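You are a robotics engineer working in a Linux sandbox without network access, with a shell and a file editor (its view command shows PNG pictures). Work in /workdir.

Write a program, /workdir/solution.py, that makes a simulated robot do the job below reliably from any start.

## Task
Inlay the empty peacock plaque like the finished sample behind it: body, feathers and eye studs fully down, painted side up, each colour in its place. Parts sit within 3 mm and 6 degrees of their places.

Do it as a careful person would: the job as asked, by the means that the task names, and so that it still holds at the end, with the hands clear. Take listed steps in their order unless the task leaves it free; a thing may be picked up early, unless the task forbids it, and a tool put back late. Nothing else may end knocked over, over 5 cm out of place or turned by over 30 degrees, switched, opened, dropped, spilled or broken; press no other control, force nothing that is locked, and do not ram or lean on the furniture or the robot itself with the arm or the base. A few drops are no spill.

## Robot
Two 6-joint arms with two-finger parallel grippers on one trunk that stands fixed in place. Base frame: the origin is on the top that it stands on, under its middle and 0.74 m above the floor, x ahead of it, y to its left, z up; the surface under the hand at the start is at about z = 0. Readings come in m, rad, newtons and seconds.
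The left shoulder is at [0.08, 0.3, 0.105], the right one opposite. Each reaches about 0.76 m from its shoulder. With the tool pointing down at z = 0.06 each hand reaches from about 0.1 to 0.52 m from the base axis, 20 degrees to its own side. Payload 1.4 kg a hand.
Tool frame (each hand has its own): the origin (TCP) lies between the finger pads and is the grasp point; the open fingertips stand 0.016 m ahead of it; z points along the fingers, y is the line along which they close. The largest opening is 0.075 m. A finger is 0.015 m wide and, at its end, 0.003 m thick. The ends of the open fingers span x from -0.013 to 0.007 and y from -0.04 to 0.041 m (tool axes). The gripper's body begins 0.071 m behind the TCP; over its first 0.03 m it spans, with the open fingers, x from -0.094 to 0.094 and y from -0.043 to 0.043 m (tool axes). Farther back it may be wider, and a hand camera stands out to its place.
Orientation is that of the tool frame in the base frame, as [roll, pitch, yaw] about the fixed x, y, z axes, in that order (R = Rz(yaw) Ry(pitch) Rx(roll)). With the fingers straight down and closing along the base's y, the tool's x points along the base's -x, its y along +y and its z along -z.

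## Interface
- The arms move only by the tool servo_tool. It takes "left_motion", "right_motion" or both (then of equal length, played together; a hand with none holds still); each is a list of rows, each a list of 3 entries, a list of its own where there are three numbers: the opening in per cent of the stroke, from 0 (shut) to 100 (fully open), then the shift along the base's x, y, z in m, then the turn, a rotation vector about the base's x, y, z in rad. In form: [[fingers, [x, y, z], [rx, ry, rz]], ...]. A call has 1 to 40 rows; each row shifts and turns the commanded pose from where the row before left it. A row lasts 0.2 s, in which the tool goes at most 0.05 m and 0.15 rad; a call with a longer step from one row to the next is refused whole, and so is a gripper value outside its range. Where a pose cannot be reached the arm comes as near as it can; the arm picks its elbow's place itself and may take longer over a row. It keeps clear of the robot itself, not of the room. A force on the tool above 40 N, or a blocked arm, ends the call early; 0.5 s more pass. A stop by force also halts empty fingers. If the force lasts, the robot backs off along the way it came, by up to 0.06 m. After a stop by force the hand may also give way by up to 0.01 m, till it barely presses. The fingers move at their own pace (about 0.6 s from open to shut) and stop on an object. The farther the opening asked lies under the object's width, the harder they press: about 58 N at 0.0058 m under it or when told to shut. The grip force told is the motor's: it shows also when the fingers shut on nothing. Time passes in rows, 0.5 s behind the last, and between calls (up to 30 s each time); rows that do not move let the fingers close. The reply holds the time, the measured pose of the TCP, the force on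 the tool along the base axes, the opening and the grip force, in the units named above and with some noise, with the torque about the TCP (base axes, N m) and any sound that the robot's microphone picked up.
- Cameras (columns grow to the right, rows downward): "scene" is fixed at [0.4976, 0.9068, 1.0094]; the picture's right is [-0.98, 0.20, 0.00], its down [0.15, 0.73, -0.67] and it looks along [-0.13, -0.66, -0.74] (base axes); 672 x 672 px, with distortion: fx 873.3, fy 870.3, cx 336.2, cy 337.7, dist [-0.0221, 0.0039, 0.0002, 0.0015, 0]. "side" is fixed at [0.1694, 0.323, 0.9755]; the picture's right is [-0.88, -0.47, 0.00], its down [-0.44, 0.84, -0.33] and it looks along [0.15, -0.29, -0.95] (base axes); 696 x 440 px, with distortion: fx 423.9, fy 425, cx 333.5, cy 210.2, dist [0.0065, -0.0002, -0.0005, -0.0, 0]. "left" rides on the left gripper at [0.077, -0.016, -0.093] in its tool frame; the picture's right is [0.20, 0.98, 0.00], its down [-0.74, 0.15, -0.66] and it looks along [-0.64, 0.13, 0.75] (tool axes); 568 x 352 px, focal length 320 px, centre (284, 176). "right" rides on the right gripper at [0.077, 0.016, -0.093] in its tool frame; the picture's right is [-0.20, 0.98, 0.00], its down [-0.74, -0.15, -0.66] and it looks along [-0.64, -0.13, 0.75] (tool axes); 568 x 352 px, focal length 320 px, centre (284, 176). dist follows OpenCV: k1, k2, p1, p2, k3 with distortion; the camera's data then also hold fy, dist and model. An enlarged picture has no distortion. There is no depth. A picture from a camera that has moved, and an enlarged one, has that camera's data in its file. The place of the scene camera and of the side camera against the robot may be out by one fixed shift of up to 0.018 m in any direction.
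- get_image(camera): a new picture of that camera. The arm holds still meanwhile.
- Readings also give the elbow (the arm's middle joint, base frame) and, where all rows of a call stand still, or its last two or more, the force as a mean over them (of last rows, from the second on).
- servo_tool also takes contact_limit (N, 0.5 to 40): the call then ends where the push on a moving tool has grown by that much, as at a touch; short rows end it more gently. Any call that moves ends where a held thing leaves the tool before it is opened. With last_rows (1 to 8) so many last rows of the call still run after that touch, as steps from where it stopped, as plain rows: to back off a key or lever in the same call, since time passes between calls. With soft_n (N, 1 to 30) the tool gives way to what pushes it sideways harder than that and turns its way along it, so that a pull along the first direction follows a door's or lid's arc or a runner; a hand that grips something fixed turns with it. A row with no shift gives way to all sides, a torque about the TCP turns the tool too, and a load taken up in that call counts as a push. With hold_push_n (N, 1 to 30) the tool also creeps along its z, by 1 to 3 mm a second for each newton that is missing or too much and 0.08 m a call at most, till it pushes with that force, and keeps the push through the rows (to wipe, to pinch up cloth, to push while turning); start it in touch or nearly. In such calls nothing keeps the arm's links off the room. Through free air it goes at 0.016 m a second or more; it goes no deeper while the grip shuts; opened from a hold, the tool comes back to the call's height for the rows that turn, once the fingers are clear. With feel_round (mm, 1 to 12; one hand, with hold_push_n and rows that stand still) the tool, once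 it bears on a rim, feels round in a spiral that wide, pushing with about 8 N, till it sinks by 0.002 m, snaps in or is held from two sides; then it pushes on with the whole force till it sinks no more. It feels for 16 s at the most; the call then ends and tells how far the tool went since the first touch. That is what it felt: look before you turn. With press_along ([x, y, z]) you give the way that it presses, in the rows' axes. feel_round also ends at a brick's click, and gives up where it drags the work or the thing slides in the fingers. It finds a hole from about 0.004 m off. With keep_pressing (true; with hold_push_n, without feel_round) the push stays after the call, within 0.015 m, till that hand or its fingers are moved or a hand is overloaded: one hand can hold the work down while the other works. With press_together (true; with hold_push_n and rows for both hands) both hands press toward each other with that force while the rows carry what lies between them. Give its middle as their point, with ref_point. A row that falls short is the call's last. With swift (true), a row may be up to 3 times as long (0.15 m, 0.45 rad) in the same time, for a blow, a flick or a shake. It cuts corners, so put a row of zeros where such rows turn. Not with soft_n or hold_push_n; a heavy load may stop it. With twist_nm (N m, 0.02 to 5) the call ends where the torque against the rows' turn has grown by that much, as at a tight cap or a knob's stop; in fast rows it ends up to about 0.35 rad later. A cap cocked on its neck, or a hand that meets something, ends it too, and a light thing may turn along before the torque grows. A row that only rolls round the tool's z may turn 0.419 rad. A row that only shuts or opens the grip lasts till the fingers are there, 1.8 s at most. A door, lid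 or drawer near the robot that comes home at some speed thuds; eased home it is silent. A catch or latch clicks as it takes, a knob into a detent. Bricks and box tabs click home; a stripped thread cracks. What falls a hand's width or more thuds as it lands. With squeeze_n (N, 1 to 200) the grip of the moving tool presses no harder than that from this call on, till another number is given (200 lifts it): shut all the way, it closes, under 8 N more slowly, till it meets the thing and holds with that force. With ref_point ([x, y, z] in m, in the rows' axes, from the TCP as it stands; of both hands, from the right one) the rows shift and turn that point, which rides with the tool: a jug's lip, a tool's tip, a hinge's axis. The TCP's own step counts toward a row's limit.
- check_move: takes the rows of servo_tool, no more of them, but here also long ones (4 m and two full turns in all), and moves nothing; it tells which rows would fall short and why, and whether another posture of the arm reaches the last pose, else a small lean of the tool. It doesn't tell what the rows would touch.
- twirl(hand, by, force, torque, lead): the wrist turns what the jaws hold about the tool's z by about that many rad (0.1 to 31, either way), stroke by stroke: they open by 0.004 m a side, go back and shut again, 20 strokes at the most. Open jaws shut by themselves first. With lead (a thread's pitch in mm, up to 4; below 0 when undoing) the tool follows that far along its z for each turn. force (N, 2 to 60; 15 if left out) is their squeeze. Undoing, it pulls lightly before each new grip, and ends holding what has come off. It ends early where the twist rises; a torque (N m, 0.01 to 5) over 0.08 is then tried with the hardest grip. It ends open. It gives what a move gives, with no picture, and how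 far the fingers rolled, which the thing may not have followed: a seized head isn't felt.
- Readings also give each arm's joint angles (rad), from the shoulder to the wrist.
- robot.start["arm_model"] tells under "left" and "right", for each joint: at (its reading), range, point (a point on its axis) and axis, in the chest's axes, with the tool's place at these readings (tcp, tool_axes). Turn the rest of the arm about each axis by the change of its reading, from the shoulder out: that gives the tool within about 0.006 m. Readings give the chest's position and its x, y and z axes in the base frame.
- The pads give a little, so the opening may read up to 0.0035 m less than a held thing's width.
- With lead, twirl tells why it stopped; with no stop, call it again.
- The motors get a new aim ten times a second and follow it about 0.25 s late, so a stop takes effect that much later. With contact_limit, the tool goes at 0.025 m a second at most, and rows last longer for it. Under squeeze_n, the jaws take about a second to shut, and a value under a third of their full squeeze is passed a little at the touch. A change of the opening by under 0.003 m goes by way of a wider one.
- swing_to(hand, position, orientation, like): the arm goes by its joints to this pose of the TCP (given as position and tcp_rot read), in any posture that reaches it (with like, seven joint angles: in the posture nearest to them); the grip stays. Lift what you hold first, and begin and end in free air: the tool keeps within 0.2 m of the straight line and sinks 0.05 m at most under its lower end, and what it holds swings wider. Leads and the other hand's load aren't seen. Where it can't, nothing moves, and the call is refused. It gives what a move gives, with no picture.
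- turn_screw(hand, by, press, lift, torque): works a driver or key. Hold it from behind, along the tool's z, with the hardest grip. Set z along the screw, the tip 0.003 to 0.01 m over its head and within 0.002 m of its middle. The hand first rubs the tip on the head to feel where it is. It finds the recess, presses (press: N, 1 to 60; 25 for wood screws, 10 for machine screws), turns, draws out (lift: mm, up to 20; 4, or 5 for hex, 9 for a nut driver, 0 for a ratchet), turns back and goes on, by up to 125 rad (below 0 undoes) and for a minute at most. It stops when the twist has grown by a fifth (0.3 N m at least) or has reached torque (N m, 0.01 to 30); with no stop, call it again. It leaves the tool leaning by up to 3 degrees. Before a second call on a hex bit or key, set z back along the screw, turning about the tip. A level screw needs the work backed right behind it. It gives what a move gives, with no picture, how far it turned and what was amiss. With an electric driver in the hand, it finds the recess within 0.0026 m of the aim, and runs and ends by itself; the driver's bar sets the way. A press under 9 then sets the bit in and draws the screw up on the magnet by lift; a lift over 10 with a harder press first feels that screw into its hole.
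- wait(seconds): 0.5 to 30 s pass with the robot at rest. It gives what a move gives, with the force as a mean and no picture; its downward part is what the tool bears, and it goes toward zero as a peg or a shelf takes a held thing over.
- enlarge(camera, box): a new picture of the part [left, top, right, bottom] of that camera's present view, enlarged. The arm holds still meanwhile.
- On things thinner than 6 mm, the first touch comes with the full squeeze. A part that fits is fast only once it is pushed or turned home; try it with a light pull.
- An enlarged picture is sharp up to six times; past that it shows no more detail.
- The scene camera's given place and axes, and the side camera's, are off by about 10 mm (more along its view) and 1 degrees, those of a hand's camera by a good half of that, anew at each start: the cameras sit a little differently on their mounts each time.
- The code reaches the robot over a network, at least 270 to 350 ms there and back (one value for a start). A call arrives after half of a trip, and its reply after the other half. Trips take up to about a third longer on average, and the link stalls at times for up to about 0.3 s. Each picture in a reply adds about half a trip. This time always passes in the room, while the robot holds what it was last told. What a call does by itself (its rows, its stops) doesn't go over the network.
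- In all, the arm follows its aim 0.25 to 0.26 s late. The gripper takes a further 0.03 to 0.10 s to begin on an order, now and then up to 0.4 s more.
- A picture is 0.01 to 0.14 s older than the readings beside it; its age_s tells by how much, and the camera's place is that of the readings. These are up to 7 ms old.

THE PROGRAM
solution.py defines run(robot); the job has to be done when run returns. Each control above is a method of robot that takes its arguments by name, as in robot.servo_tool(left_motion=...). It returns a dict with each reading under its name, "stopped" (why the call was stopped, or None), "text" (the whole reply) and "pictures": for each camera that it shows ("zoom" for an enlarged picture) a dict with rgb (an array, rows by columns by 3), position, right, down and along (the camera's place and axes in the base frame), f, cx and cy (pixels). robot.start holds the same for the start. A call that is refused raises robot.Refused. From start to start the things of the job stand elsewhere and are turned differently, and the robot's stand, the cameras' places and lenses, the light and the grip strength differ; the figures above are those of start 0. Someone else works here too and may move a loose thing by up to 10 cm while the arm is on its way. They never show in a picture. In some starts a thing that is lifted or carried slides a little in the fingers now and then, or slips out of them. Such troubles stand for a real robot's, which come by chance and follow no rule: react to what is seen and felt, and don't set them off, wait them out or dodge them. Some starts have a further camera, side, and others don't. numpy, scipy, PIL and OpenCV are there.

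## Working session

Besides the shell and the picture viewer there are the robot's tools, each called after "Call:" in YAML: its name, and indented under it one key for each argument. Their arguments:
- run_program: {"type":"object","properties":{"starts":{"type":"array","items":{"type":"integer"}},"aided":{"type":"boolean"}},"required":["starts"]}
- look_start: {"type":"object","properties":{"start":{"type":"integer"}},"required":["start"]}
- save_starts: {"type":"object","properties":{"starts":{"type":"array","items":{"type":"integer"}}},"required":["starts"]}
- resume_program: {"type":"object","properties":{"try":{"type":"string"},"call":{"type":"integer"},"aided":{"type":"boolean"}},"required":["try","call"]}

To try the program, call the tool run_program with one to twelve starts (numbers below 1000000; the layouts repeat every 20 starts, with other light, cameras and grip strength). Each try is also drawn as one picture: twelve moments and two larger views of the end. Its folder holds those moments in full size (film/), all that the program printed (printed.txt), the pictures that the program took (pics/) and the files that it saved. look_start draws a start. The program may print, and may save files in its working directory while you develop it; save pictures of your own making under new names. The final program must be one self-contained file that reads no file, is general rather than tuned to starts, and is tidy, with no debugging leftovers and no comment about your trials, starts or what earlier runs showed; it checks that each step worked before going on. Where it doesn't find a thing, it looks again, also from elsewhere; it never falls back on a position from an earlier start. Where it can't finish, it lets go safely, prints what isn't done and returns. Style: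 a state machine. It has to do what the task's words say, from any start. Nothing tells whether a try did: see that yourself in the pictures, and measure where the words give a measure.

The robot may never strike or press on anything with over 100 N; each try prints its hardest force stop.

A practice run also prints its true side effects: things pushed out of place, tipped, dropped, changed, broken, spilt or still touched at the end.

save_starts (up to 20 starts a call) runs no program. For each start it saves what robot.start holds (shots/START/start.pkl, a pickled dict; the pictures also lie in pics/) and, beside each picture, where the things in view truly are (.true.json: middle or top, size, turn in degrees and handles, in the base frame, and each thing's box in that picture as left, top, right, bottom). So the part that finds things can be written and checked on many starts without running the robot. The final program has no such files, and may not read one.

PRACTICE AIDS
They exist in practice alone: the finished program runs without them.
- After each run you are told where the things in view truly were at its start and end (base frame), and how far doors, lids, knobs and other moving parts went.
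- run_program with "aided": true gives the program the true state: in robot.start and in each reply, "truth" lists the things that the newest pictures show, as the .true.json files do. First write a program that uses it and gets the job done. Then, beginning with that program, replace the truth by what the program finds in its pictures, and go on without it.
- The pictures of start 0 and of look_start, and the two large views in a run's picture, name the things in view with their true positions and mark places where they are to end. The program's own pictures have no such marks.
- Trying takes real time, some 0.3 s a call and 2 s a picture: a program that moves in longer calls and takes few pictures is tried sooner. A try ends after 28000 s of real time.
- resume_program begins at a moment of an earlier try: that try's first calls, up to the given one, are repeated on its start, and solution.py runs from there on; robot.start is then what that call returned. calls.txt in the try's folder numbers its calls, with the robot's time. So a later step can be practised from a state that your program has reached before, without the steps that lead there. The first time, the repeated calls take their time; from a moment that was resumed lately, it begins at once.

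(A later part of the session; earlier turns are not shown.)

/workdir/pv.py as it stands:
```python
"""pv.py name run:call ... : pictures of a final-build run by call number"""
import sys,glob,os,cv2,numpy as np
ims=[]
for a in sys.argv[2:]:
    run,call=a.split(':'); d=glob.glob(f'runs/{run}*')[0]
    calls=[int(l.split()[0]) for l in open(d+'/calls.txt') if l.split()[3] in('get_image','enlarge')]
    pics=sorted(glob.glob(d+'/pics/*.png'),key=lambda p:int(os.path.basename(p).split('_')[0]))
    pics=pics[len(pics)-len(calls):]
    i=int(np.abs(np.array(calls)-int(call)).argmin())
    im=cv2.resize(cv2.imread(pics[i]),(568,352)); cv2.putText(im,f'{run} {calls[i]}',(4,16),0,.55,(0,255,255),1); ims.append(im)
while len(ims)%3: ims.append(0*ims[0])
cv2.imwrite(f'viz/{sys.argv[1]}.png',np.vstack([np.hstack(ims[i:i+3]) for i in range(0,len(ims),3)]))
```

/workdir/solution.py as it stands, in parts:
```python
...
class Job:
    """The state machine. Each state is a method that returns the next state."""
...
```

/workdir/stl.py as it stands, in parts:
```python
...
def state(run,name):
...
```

View /workdir/runs/035_start357/film.png

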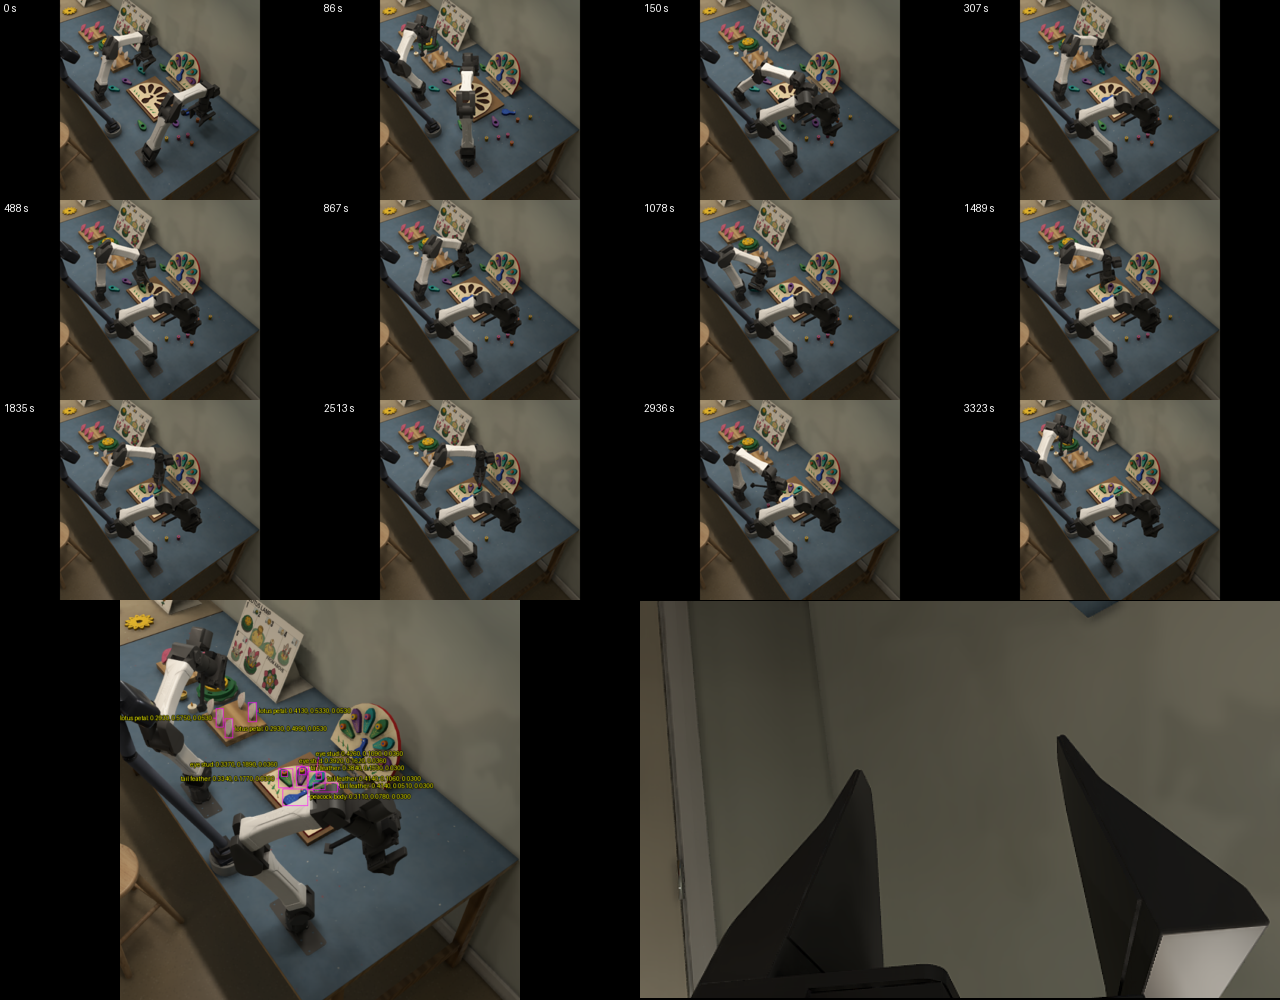

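```bash
cd /workdir && awk '$4=="get_image"||$4=="enlarge"{printf "%s:%s(%s) ", $1,int($2),substr($4,1,1)}' runs/035_start357/calls.txt | fold -w 200; echo; cat dev.py | head -120; cat lg.sh
```

```text
4:9(g) 6:12(g) 8:20(g) 10:27(g) 12:32(g) 14:39(g) 16:42(g) 19:51(g) 21:58(g) 23:64(g) 26:68(g) 29:74(g) 31:79(g) 33:85(g) 35:90(g) 37:96(g) 39:101(g) 41:107(g) 43:112(g) 45:118(g) 48:128(g) 50:133(g) 
52:142(g) 54:150(g) 56:156(g) 58:161(g) 61:170(g) 66:183(g) 74:199(g) 86:231(g) 88:235(g) 92:244(g) 98:255(g) 100:259(g) 109:278(g) 112:290(g) 118:304(g) 124:319(g) 127:325(g) 132:336(g) 144:373(g) 14
7:379(g) 156:398(g) 158:403(g) 162:412(g) 168:428(g) 171:434(g) 175:442(g) 177:445(g) 186:476(g) 191:488(g) 196:499(g) 198:502(g) 206:531(g) 211:542(g) 214:548(g) 216:551(g) 225:581(g) 227:585(g) 229:
588(g) 232:594(g) 253:651(g) 257:660(g) 263:672(g) 272:702(g) 282:734(g) 287:745(g) 289:748(g) 293:756(g) 303:788(g) 305:792(g) 307:795(g) 309:799(g) 328:850(g) 334:864(g) 341:879(g) 343:882(g) 352:91
2(g) 354:915(g) 357:921(g) 359:924(g) 369:953(g) 371:959(g) 377:971(g) 383:983(g) 388:994(g) 398:1026(g) 410:1064(g) 413:1072(g) 419:1084(g) 426:1102(g) 433:1119(g) 438:1130(g) 444:1144(g) 447:1150(g)
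 450:1156(g) 452:1160(g) 462:1193(g) 464:1198(g) 478:1230(g) 480:1240(g) 484:1248(g) 492:1273(g) 499:1286(g) 503:1295(g) 509:1308(g) 517:1335(g) 520:1341(g) 525:1353(g) 535:1375(g) 538:1384(g) 543:139
6(e) 550:1411(e) 558:1432(g) 564:1446(e) 571:1460(e) 574:1466(e) 585:1501(e) 588:1506(e) 599:1541(e) 608:1561(e) 611:1571(g) 613:1575(g) 615:1581(g) 620:1592(e) 626:1608(e) 634:1628(g) 639:1639(e) 647
:1656(e) 651:1664(e) 662:1699(e) 665:1704(e) 677:1743(e) 680:1752(g) 685:1764(e) 692:1779(e) 700:1800(g) 704:1808(e) 711:1825(e) 720:1854(e) 729:1884(e) 731:1887(e) 740:1916(e) 742:1919(e) 744:1922(e)
 746:1925(e) 768:1986(g) 773:1997(e) 780:2013(e) 785:2023(e) 788:2029(e) 793:2040(e) 802:2070(e) 807:2080(e) 815:2108(e) 818:2114(e) 820:2117(e) 822:2120(e) 831:2150(e) 836:2161(e) 841:2172(e) 843:217
5(e) 865:2238(g) 871:2252(e) 879:2269(e) 887:2288(g) 892:2299(e) 900:2318(e) 903:2324(e) 905:2327(e) 910:2338(e) 920:2369(e) 928:2396(e) 937:2426(e) 942:2437(e) 962:2491(g) 967:2502(e) 973:2515(e) 976
:2521(e) 987:2555(e) 991:2564(e) 993:2567(e) 998:2578(e) 1008:2610(e) 1017:2639(e) 1037:2693(g) 1042:2704(e) 1050:2723(e) 1054:2731(e) 1059:2742(e) 1063:2750(e) 1074:2784(e) 1076:2788(e) 1081:2799(e) 
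1093:2835(e) 1096:2841(e) 1098:2844(e) 1100:2847(e) 1111:2882(e) 1131:2936(g) 1135:2945(e) 1142:2961(e) 1147:2972(e) 1152:2982(e) 1154:2985(e) 1165:3020(e) 1167:3023(e) 1171:3031(e) 1174:3037(e) 1182:
3065(e) 1185:3070(e) 1190:3081(e) 1193:3087(e) 1204:3124(e) 1207:3131(g) 1213:3142(e) 1220:3160(e) 1223:3166(e) 1230:3181(e) 1232:3186(g) 1237:3197(e) 1245:3213(e) 1247:3216(e) 1255:3234(e) 1257:3237(
g) 1264:3253(e) 1272:3273(e) 1277:3284(e) 1285:3302(e) 1287:3306(g) 1289:3316(g) 


# ======================= development wrapper (not part of the final program) =======================
import os as _os, io as _io, time as _time, pickle as _pickle, traceback as _tb, builtins as _bi, base64 as _b64, zlib as _zl
np.set_printoptions(precision=1, suppress=True, linewidth=200)
_RESUME = None
_LOG = open("dev.txt", "w"); _T0 = _time.time(); _S = dict(n=0, t=0.0, view=None, items=[], k=0, job=None, state="")
_os.makedirs("ov", exist_ok=True); _os.makedirs("st", exist_ok=True)
def _log(*a): _bi.print(f"[{_S['n']:4d} {_S['t']:6.1f} {_time.time()-_T0:4.0f}]", *a, file=_LOG, flush=True)
def print(*a):
    import sys
    if sys.exc_info()[0] and not issubclass(sys.exc_info()[0], Setback): _log("BUG", _tb.format_exc()); _bi.print("BUG", _tb.format_exc()[-400:])
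    _log("PRINT", *a); _bi.print(_S["n"], str(a[0])[:110])
def _v6(T): v = vector_of(T); return np.r_[v[:3] * 1e3, v[3:] / DEG]
_NAMES = {id(BODY): "body", id(FEATHER): "feather", id(STUD): "stud", id(PLAQUE): "plaque"}
class _Robot:
    def __init__(s, r): s._r = r; s.start = r.start; s.Refused = r.Refused
    def __getattr__(s, name):
        def call(**k):
            try: o = getattr(s._r, name)(**k)
            finally: _S["n"] += 1
            _S["t"] = o.get("t", _S["t"])
            if name == "servo_tool":
                h = "left" if "left_motion" in k else "right"; rows = k[h + "_motion"]
                extra = {a: b for a, b in k.items() if "motion" not in a}
                odd = {a: b for a, b in o.items() if not a.startswith(("left_", "right_", "chest", "stopped")) and "joints allow" not in a and a not in ("t", "text", "pictures", "truth")}
                j = _S["job"]; rel = ""
                if _S["state"] in ("INSERT", "ALIGN") and j.target is not None and j.in_hand is not None:
                    j.arm.note(o); rel = f"rel {_v6(inv(j.target) @ j.arm.pose @ j.in_hand)} tips {apply(inv(j.in_hand), np.reshape(finger_rings(j.arm.gap), (-1, 3)))[:, 2].min()*1e3:.1f}"
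                _log("  servo", h[0], len(rows), f"g{rows[0][0]:.0f}", np.sum([r[1] for r in rows], 0) * 1e3, np.sum([r[2] for r in rows], 0) / DEG, "->", np.array(o[h + "_position"]) * 1e3,
                     "F", np.array(o[h + "_contact_force"]), f"gap {o[h + '_finger_gap']*1e3:.1f}", rel, extra or "", o["stopped"] or "", odd or "")
            elif name == "check_move": _log("  check", o["text"][:160])
            if "truth" in o and o["truth"]: _S["truth"] = o["truth"]
            return o
        return call
def _flush():
    v = _S["view"]
    if v is None: return
    im = np.clip(v.rgb * min(2.2, 190 / max(60, np.percentile(v.rgb, 95))), 0, 255).astype("u1"); im = cv2.resize(im, None, fx=1.5, fy=1.5, interpolation=cv2.INTER_CUBIC)
    for shape, pose, good in _S["items"]:
        for u in (v.project(apply(pose, shape.edges(apply(inv(pose), v.eye))[0])) + .5) * 1.5 - .5:
            if 0 <= u[0] < im.shape[1] - 1 and 0 <= u[1] < im.shape[0] - 1: im[int(round(u[1])), int(round(u[0]))] = (255, 255, 255) if good else (255, 0, 0)
    cv2.putText(im, _S["tag"], (4, 16), 0, .55, (255, 255, 0), 1); cv2.imwrite(f"ov/{_S['vn']:04d}.jpg", im[..., ::-1], [1, 90]); _S["view"] = None
_look = Arm.look
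def _look2(self, points=None):
    _flush(); v = _look(self, points); _S.update(view=v, items=[], vn=_S["n"], tag=f"{_S['n']} {_S['state']} {self.name}")
    _log("  look", self.name[0], f"x{v.scale:.1f}", "q", np.round(v.reading / DEG))
    j = _S["job"]
    _pickle.dump(dict(png=cv2.imencode(".png", v.rgb)[1], focal=v.focal, middle=v.middle, reading=v.reading, gap=v.gap, side=self.side, offsets=self.offsets, mount=self.mount, white=self.white, robot=v.robot,
                      calibrated=self.calibrated, plaque=j.plaque, in_hand=j.in_hand, paint=j.part and j.part.paint, truth=_S.get("truth"),
                      parts=[(p.paint, p.pose, p.seat and p.seat.name, p is j.part) for p in j.room.parts]), open(f"ov/{_S['n']:04d}.pkl", "wb"))
    return v
Arm.look = _look2
_fit = fit_pose
def fit_pose(views, shape, paint, pose, *a, **k):
    f = _fit(views, shape, paint, pose, *a, **k); who = _tb.extract_stack(limit=2)[0].name
    if who not in ("fit_blob", "fit_in_seat"):
        if id(shape) in _NAMES: _S["items"].append((shape, f.pose, f.good))
        _log("    fit", who, paint, _v6(f.pose), "moved", _v6(inv(pose) @ f.pose), f"s{f.support:.2f} n{f.count}")
    return f
_enter = Job.enter
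def _enter2(self, f):
    _S["items"].append((f.shape, f.pose, True)); _log("    det", f.paint, _v6(f.pose), f"q{f.quality:.0f}", "askew" * f.askew); _enter(self, f)
Job.enter = _enter2
_fit_in_seat = fit_in_seat
def fit_in_seat(view, part, seat, *a):
    r = _fit_in_seat(view, part, seat, *a)
    if r: _S["items"].append((part.shape, r[0].pose, r[1]))
    _log("    seated", _NAMES[id(part.shape)], r and f"{_v6(inv(seat) @ r[0].pose)} {r[1]} s{r[0].support:.2f} n{r[0].count}"); return r
_SHARED = {k: v for k, v in list(globals().items()) if isinstance(v, Solid)}
def _dump(job, state):
    ids = {id(v): k for k, v in _SHARED.items()}; ids.update({id(a): a.name for a in job.arms})
    class P(_pickle.Pickler):
        def persistent_id(s, o):
            if isinstance(o, type) and o.__name__ in ("Part", "Seat", "Transfer"): return o.__name__
            return ids.get(id(o))
    b = _io.BytesIO(); r = job.room
    P(b).dump(dict(state=state.name, n=_S["n"], job={k: v for k, v in vars(job).items() if k not in ("arms", "viewpoints", "room")}, parts=r.parts, jig=r.jig, sample=r.sample if len(r.sample) > 1 else None, known=np.packbits(r.clutter.known),
                   arms=[{k: v for k, v in vars(a).items() if k not in ("robot", "partner")} for a in job.arms]))
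    open(f"st/{_S['n']:04d}_{state.name}.bin", "wb").write(_zl.compress(b.getvalue()))
def _restore(job, data):
    class U(_pickle.Unpickler):
        def persistent_load(s, k): return {"left": job.arms[0], "right": job.arms[1], **globals()}[k]
    d = U(_io.BytesIO(_zl.decompress(data))).load(); r = job.room
    vars(job).update(d["job"]); r.parts, r.jig, r.sample = d["parts"], d["jig"], d["sample"] or r.sample; _S["n"] = d["n"]
    r.clutter.add(np.unpackbits(d["known"])[:r.clutter.known.size].reshape(r.clutter.known.shape) > 0)
    for a, v in zip(job.arms, d["arms"]): vars(a).update(v)
    return State[d["state"]]
_step = Job.step
def _step2(self, state):
    _S["job"] = self; _S["state"] = state.name; extra = ""
    if state.name == "APPROACH":
        t = self.transfer; extra = f"{self.seat and self.seat.name} {self.part.paint} at {_v6(self.part.pose)} {t.kind} {t.arm.name} tilt {180-lean(t.grip)/DEG:.0f} cost {t.cost:.1f} goal {_v6(t.goal)}"
    if state.name == "READ_SAMPLE": extra = f"plaque {_v6(self.plaque)} " + " ".join(f"{a.offsets/DEG} {_v6(inv(a.told_mount)@a.mount)}" for a in self.arms)
    if state.name == "SURVEY": extra = " ".join(s.paint for s in self.seats)
    if state.name == "CHOOSE":
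        extra = f"missing {dict(self.missing())} known {len(self.room.parts)}"
        m = np.uint8(self.room.clutter.known) * 100 + np.uint8(self.room.clutter.field > 0) * 100; m = cv2.cvtColor(cv2.resize(m, None, fx=3, fy=3, interpolation=0), cv2.COLOR_GRAY2BGR)
        for sh, po in self.screens() + self.room.robot: cv2.polylines(m, [np.int32((apply(po, at_height(sh.loops[0], 0))[:, :2] - Clutter.CORNER) / Clutter.CELL * 3)], True, (0, 0, 255))
        cv2.imwrite("ov/map.png", m)
    _log("STATE", state.name, extra)
    try: _dump(self, state)
    except Exception as e: _log("dump failed", e)
    return _step(self, state)
Job.step = _step2
def _hook(job, state): return state
def run(robot):
    try:
        job = Job(_Robot(robot))
        if _RESUME is None: job.run()
        else:
            state = _hook(job, _restore(job, _b64.b64decode(_RESUME)))
            while state: state = job.step(state)
    except Exception: _log(_tb.format_exc()); _bi.print(_tb.format_exc()[-900:])
    _flush(); _log("END"); _bi.print("calls", _S["n"], "sim", _S["t"], "real", round(_time.time() - _T0))
#!/bin/bash
# lg.sh run from to [grep -v pattern]
awk -v a=$2 -v b=$3 '{n=substr($0,2,4)+0} n>=a && n<=b' runs/$1*/dev.txt | grep -vE "${4:-^$}" | sed -E 's/^\[ *([0-9]+) +[0-9.]+ +[0-9]+\]/\1/; s/\[ +/[/g; s/ +/ /g; s/ \]/]/g' | cut -c1-${W:-190}
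```

```bash
cd /workdir && R=035_start357; python3 pv.py g357a $R:168 $R:171 $R:175 $R:177 $R:186 $R:191 $R:196 $R:198 $R:206 $R:211 $R:214 $R:216 && python3 pv.py g357b $R:704 $R:711 $R:720 $R:729 $R:731 $R:740 $R:742 $R:744 $R:746 $R:780 $R:788 $R:793; sed -n '/^def fit_in_hand/,/^def /p' solution.py; sed -n '/^def fit_in_seat/,/^def /p' solution.py
```

```text
def fit_in_hand(view, part, in_hand):
    """The pose of a held part, which may have slid from its last place in the tool's frame; or None."""
    def rated(guess, spread, reach):
        spread = spread @ np.abs(np.kron(np.eye(2), in_hand[:3, :3]))
        if part.shape is STUD:
            spread[5] = 0.01 * DEG
        fit = fit_pose([view], part.shape, part.paint, view.tool @ guess, spread, (), reach)
        return fit.good and fit.support * agreement(view, part.shape, part.paint, fit.pose), fit.pose

    rating, pose = rated(in_hand, IN_HAND_SPREAD, 10)
    if rating < 0.72:
        slid = [rated(slide @ in_hand, SLIDING * IN_HAND_SPREAD, 20) for slide in SLIDES]
        rating, pose = max([(1.15 * rating, pose)] + slid, key=lambda pair: pair[0])
    return pose if rating > 0.3 else None


def is_gone(view, part, others, shown=1.0):
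def fit_in_seat(view, part, seat, depth, others):
    """The best fit of a part in or on the seat at this pose, and whether it lies fully down; or None."""
    base = at_height(part.shape.loops[0], 0)
    rated = []
    guesses = [(seat, 6), (part.pose, 12), (seat @ shift(0, 0, depth / 2), 12), (seat @ shift(0, 0, depth), 18)]
    for pose, reach in guesses:
        fit = fit_pose([view], part.shape, part.paint, pose, SEATED_SPREAD * reach / 6, others, reach)
        misses = apply(inv(seat) @ fit.pose, base) - base
        down = misses[:, 2].max() < 5 * MM
        if fit.good and not (down and norm(misses[:, :2], axis=1).max() > 3 * MM):
            rated.append((fit.support * fit.count * (1.15 if down else 1), fit, down))
    return max(rated, key=lambda entry: entry[0])[1:] if rated else None


def fit_in_hand(view, part, in_hand):
```

View /workdir/viz/g357a.png

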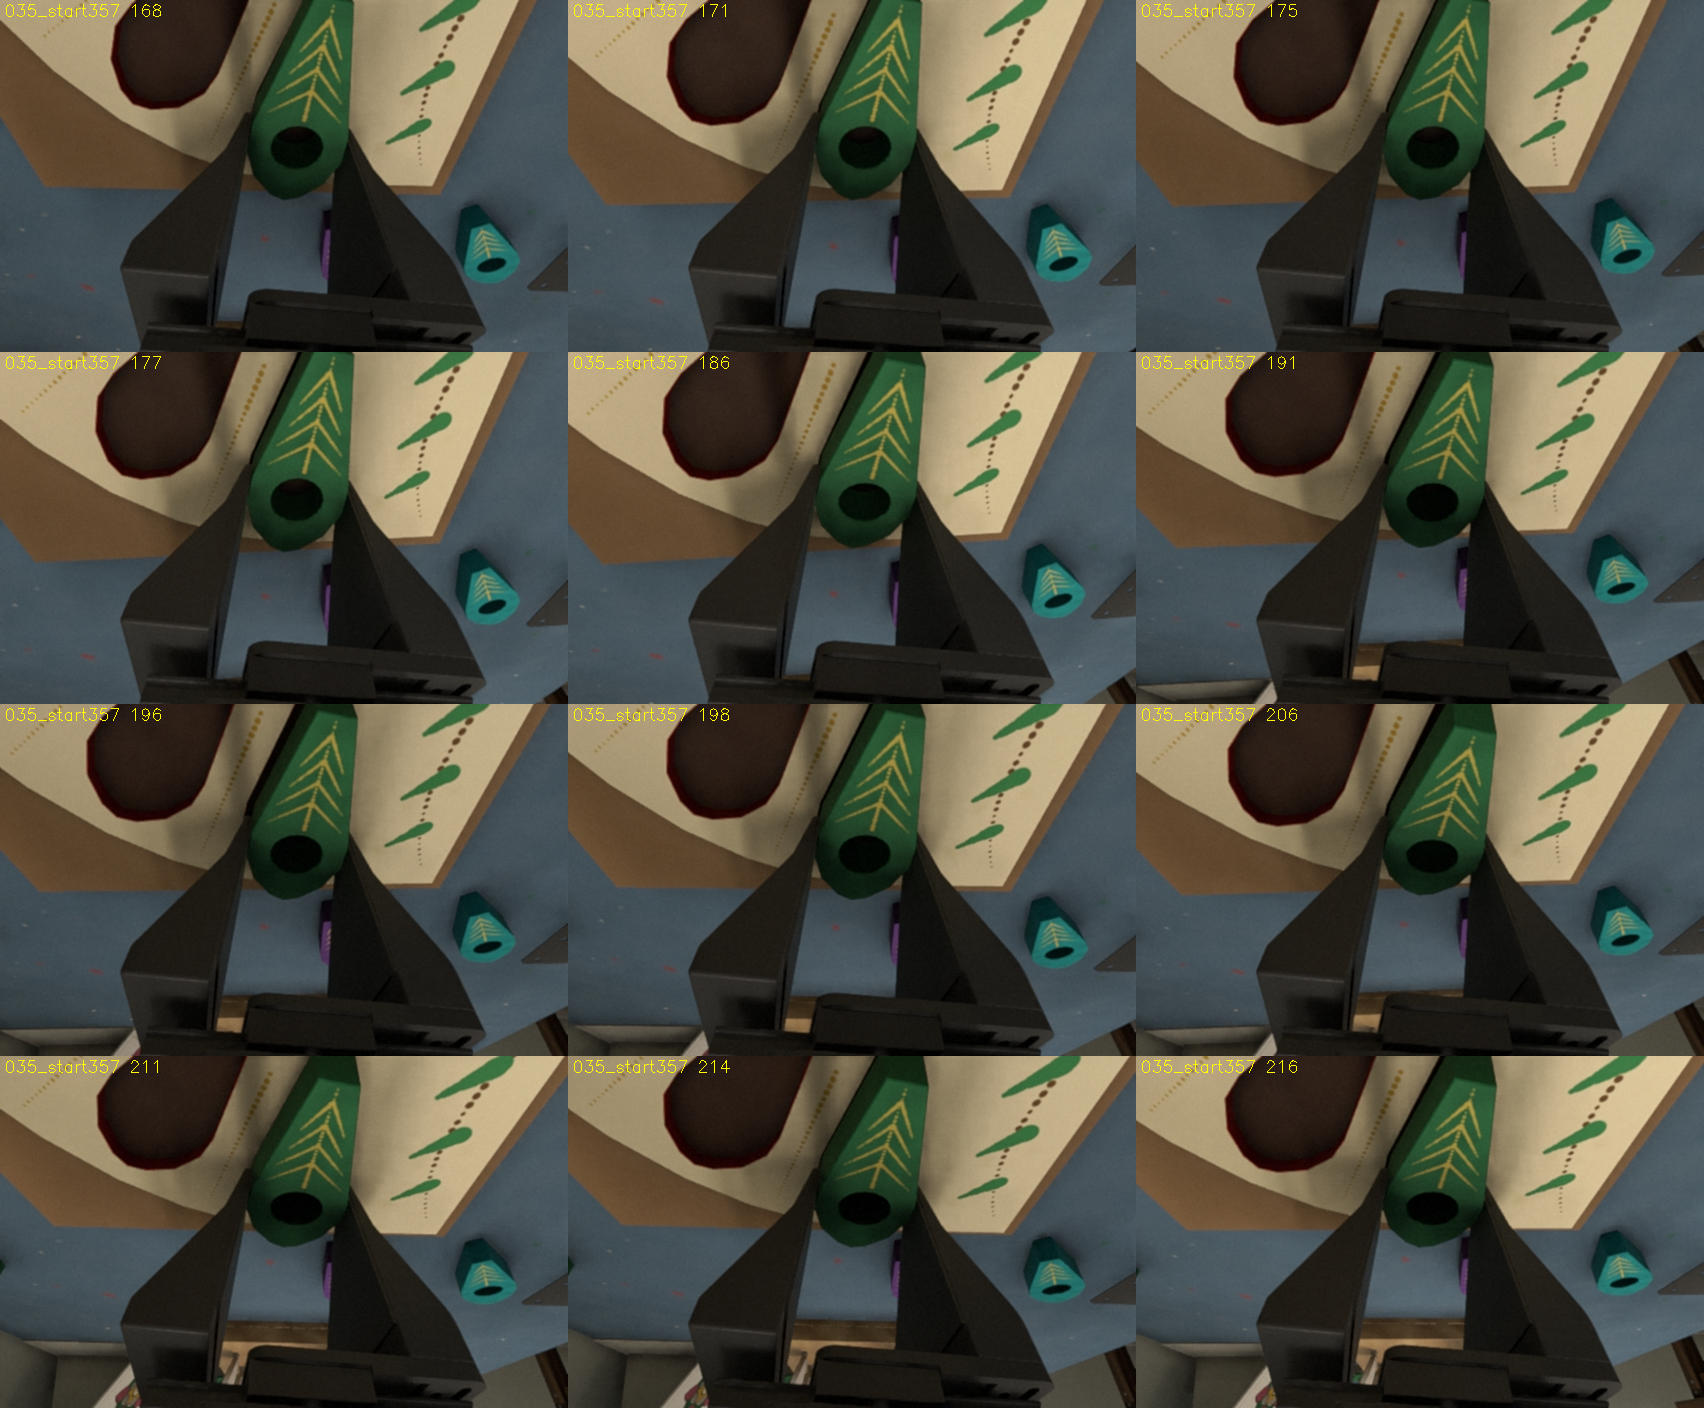

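View /workdir/viz/g357b.png

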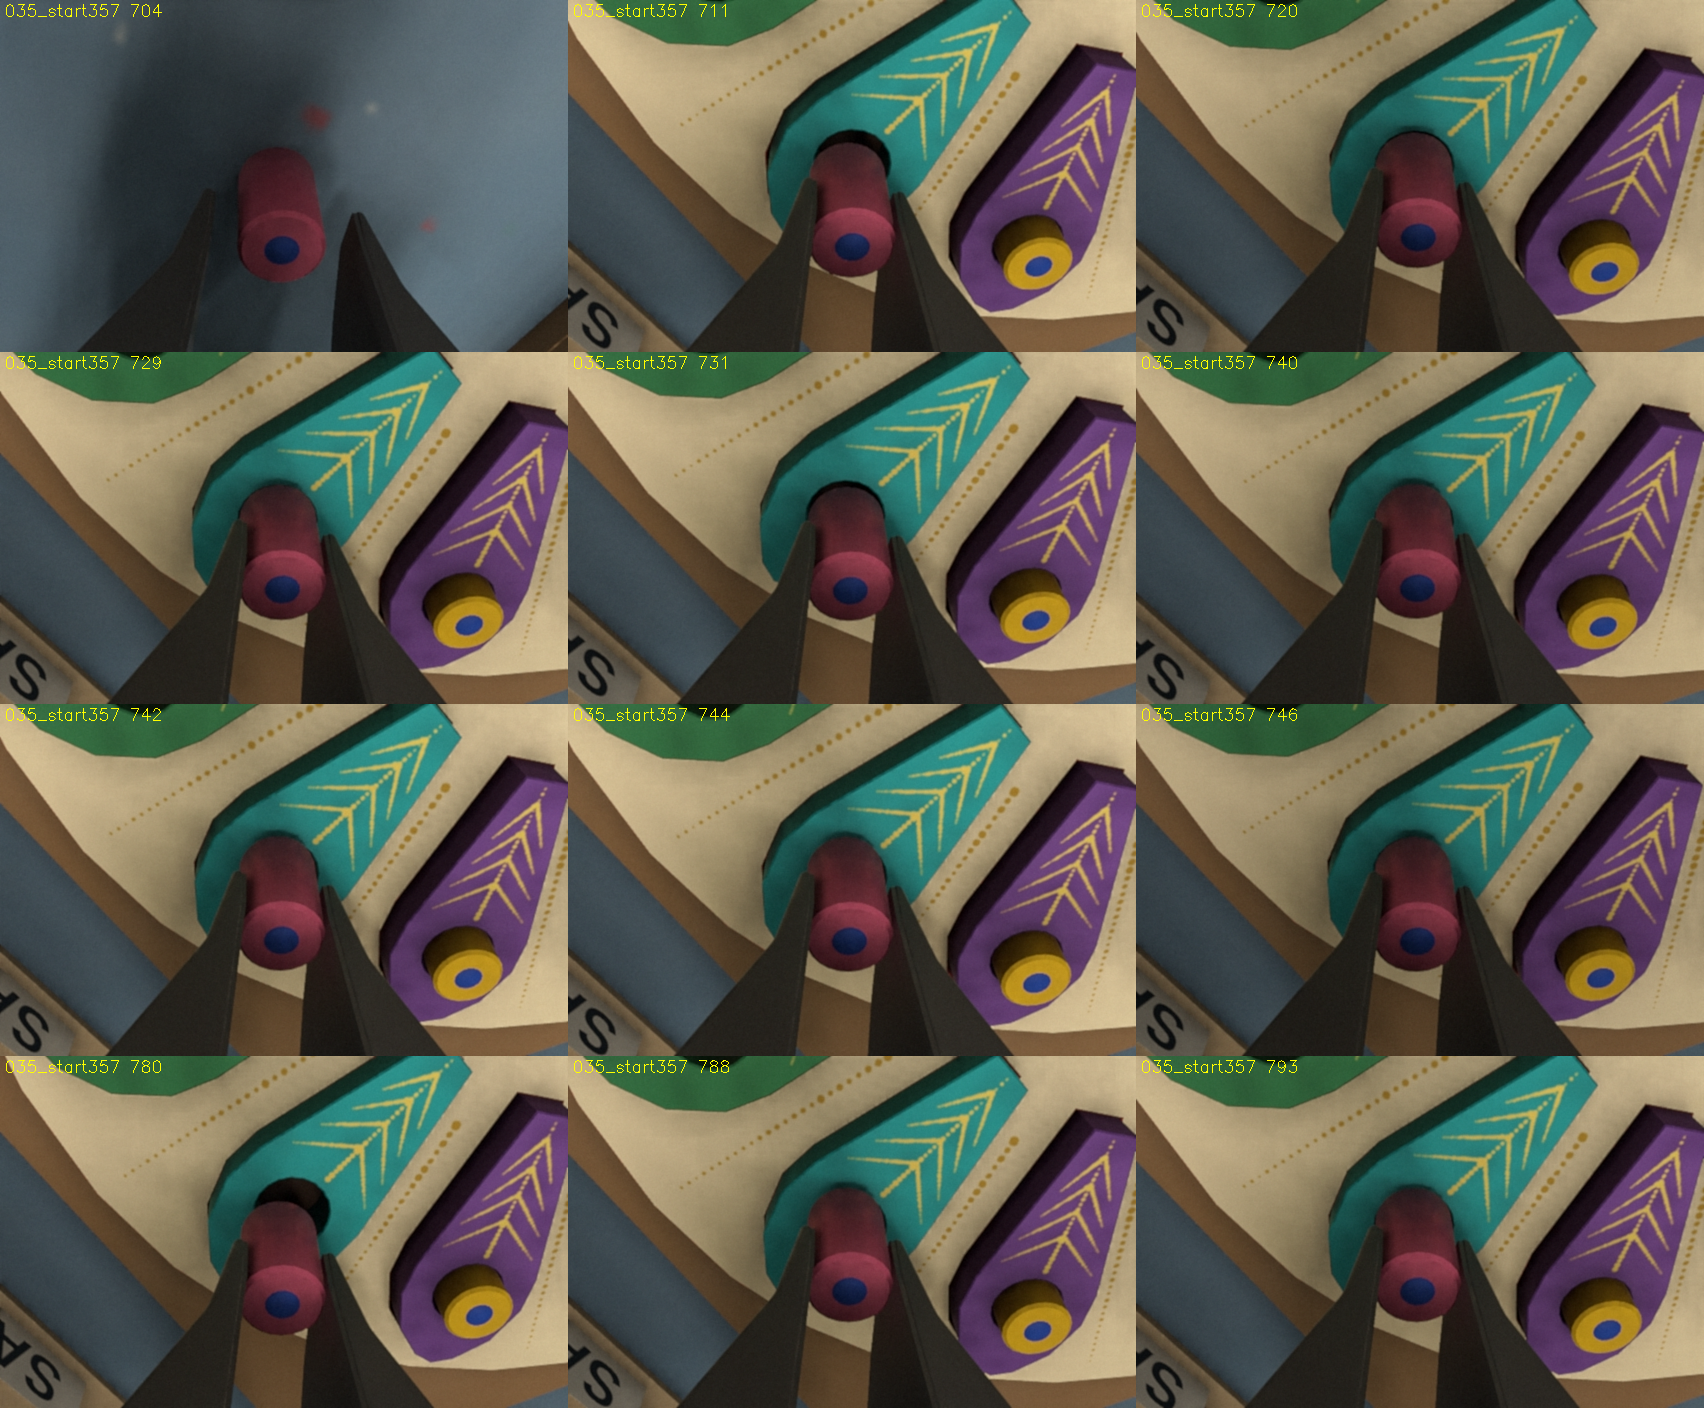

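```bash
cd /workdir && rm -rf src_034 && cp -r src src_034 && cat > hook_stop.py <<'EOF'

_step3 = Job.step
def _step4(self, state):
    if _S["n"] > 800 and state.name == "CHOOSE": return None
    return _step3(self, state)
Job.step = _step4
EOF
cat build.py; python3 build.py dev.py - hook_stop.py && tail -8 solution.py
```

```text
"""build.py [final | dev.py [runs/X/st/NNNN_STATE.bin [hook.py]]]"""
import glob,sys,base64
parts=sorted(glob.glob('/workdir/src/[a-y]_*.py'))
text=''.join(open(p).read() for p in parts)
open('/workdir/core.py','w').write(text)
if len(sys.argv)>1:
    text+='' if sys.argv[1]=='final' else open(sys.argv[1]).read()
    if len(sys.argv)>2 and sys.argv[2]!='-': text=text.replace('_RESUME = None','_RESUME = %r'%base64.b64encode(open(sys.argv[2],'rb').read()))
    if len(sys.argv)>3: text+=open(sys.argv[3]).read()
    open('/workdir/solution.py','w').write(text)
    except Exception: _log(_tb.format_exc()); _bi.print(_tb.format_exc()[-900:])
    _flush(); _log("END"); _bi.print("calls", _S["n"], "sim", _S["t"], "real", round(_time.time() - _T0))

_step3 = Job.step
def _step4(self, state):
    if _S["n"] > 800 and state.name == "CHOOSE": return None
    return _step3(self, state)
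Job.step = _step4
```

Call:
run_program:
  starts: [357]
  aided: true

```text
start 357: the program ran to its end; ended at 2186 s after 855 calls; force stops 0; side effects: none; picture: runs/036_start357/film.png
truly, at the start (base frame, m): peacock body middle [0.469, -0.161, 0.01], turned -136.0 degrees; tail feather middle [0.595, 0.3, 0.01], turned 174.0 degrees; eye stud middle [0.472, -0.246, 0.016], turned -116.0 degrees; tail feather middle [0.35, -0.168, 0.01], turned 162.0 degrees; eye stud middle [0.227, -0.245, 0.016], turned -115.0 degrees; tail feather middle [0.178, 0.317, 0.01], turned 32.0 degrees; eye stud middle [0.346, -0.3, 0.016], turned -122.0 degrees; tail feather middle [0.164, -0.069, 0.01], turned 177.0 degrees; eye stud middle [0.551, -0.277, 0.016], turned -81.0 degrees; tail feather middle [0.442, 0.364, 0.01], turned -4.0 degrees; eye stud middle [0.33, -0.357, 0.016], turned -59.0 degrees; tail feather middle [0.29, 0.327, 0.01], turned 18.0 degrees; eye stud middle [0.291, -0.28, 0.016], turned -24.0 degrees; lotus petal middle [0.293, 0.499, 0.053], turned -90.0 degrees; empty peacock plaque middle [0.364, 0.08, 0.02], turned -90.0 degrees; plaque jig middle [0.364, 0.08, 0.009], turned -90.0 degrees
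truly, at the end (base frame, m): peacock body middle [0.31, 0.08, 0.03], turned -90.0 degrees; tail feather middle [0.412, 0.052, 0.03], turned -106.0 degrees; eye stud middle [0.472, -0.246, 0.016], turned -116.0 degrees; tail feather middle [0.334, -0.019, 0.03], turned -170.0 degrees; eye stud middle [0.227, -0.245, 0.016], turned -115.0 degrees; tail feather middle [0.413, 0.108, 0.03], turned -74.0 degrees; eye stud middle [0.346, -0.3, 0.016], turned -122.0 degrees; tail feather middle [0.334, 0.18, 0.03], turned -10.0 degrees; eye stud middle [0.193, 0.067, 0.016], turned 131.0 degrees; tail feather middle [0.383, 0.006, 0.03], turned -138.0 degrees; eye stud middle [0.336, 0.192, 0.036], turned 94.0 degrees; tail feather middle [0.384, 0.155, 0.03], turned -42.0 degrees; eye stud middle [0.291, -0.28, 0.016], turned -24.0 degrees; empty peacock plaque middle [0.363, 0.08, 0.02], turned -90.0 degrees; plaque jig middle [0.364, 0.08, 0.009], turned -90.0 degrees; finished sample middle [0.622, 0.08, 0.121], turned -92.0 degrees
68 grip: the part is not between the fingers
241 insert: the part does not go into the seat of feather 1
346 insert: the part does not go into the seat of feather 1
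439 insert: the part does not go into the seat of feather 1
724 insert: the part does not go into the seat of stud 1
845 insert: the part does not go into the seat of stud 2
calls 855 sim 2186.2 real 2519
```

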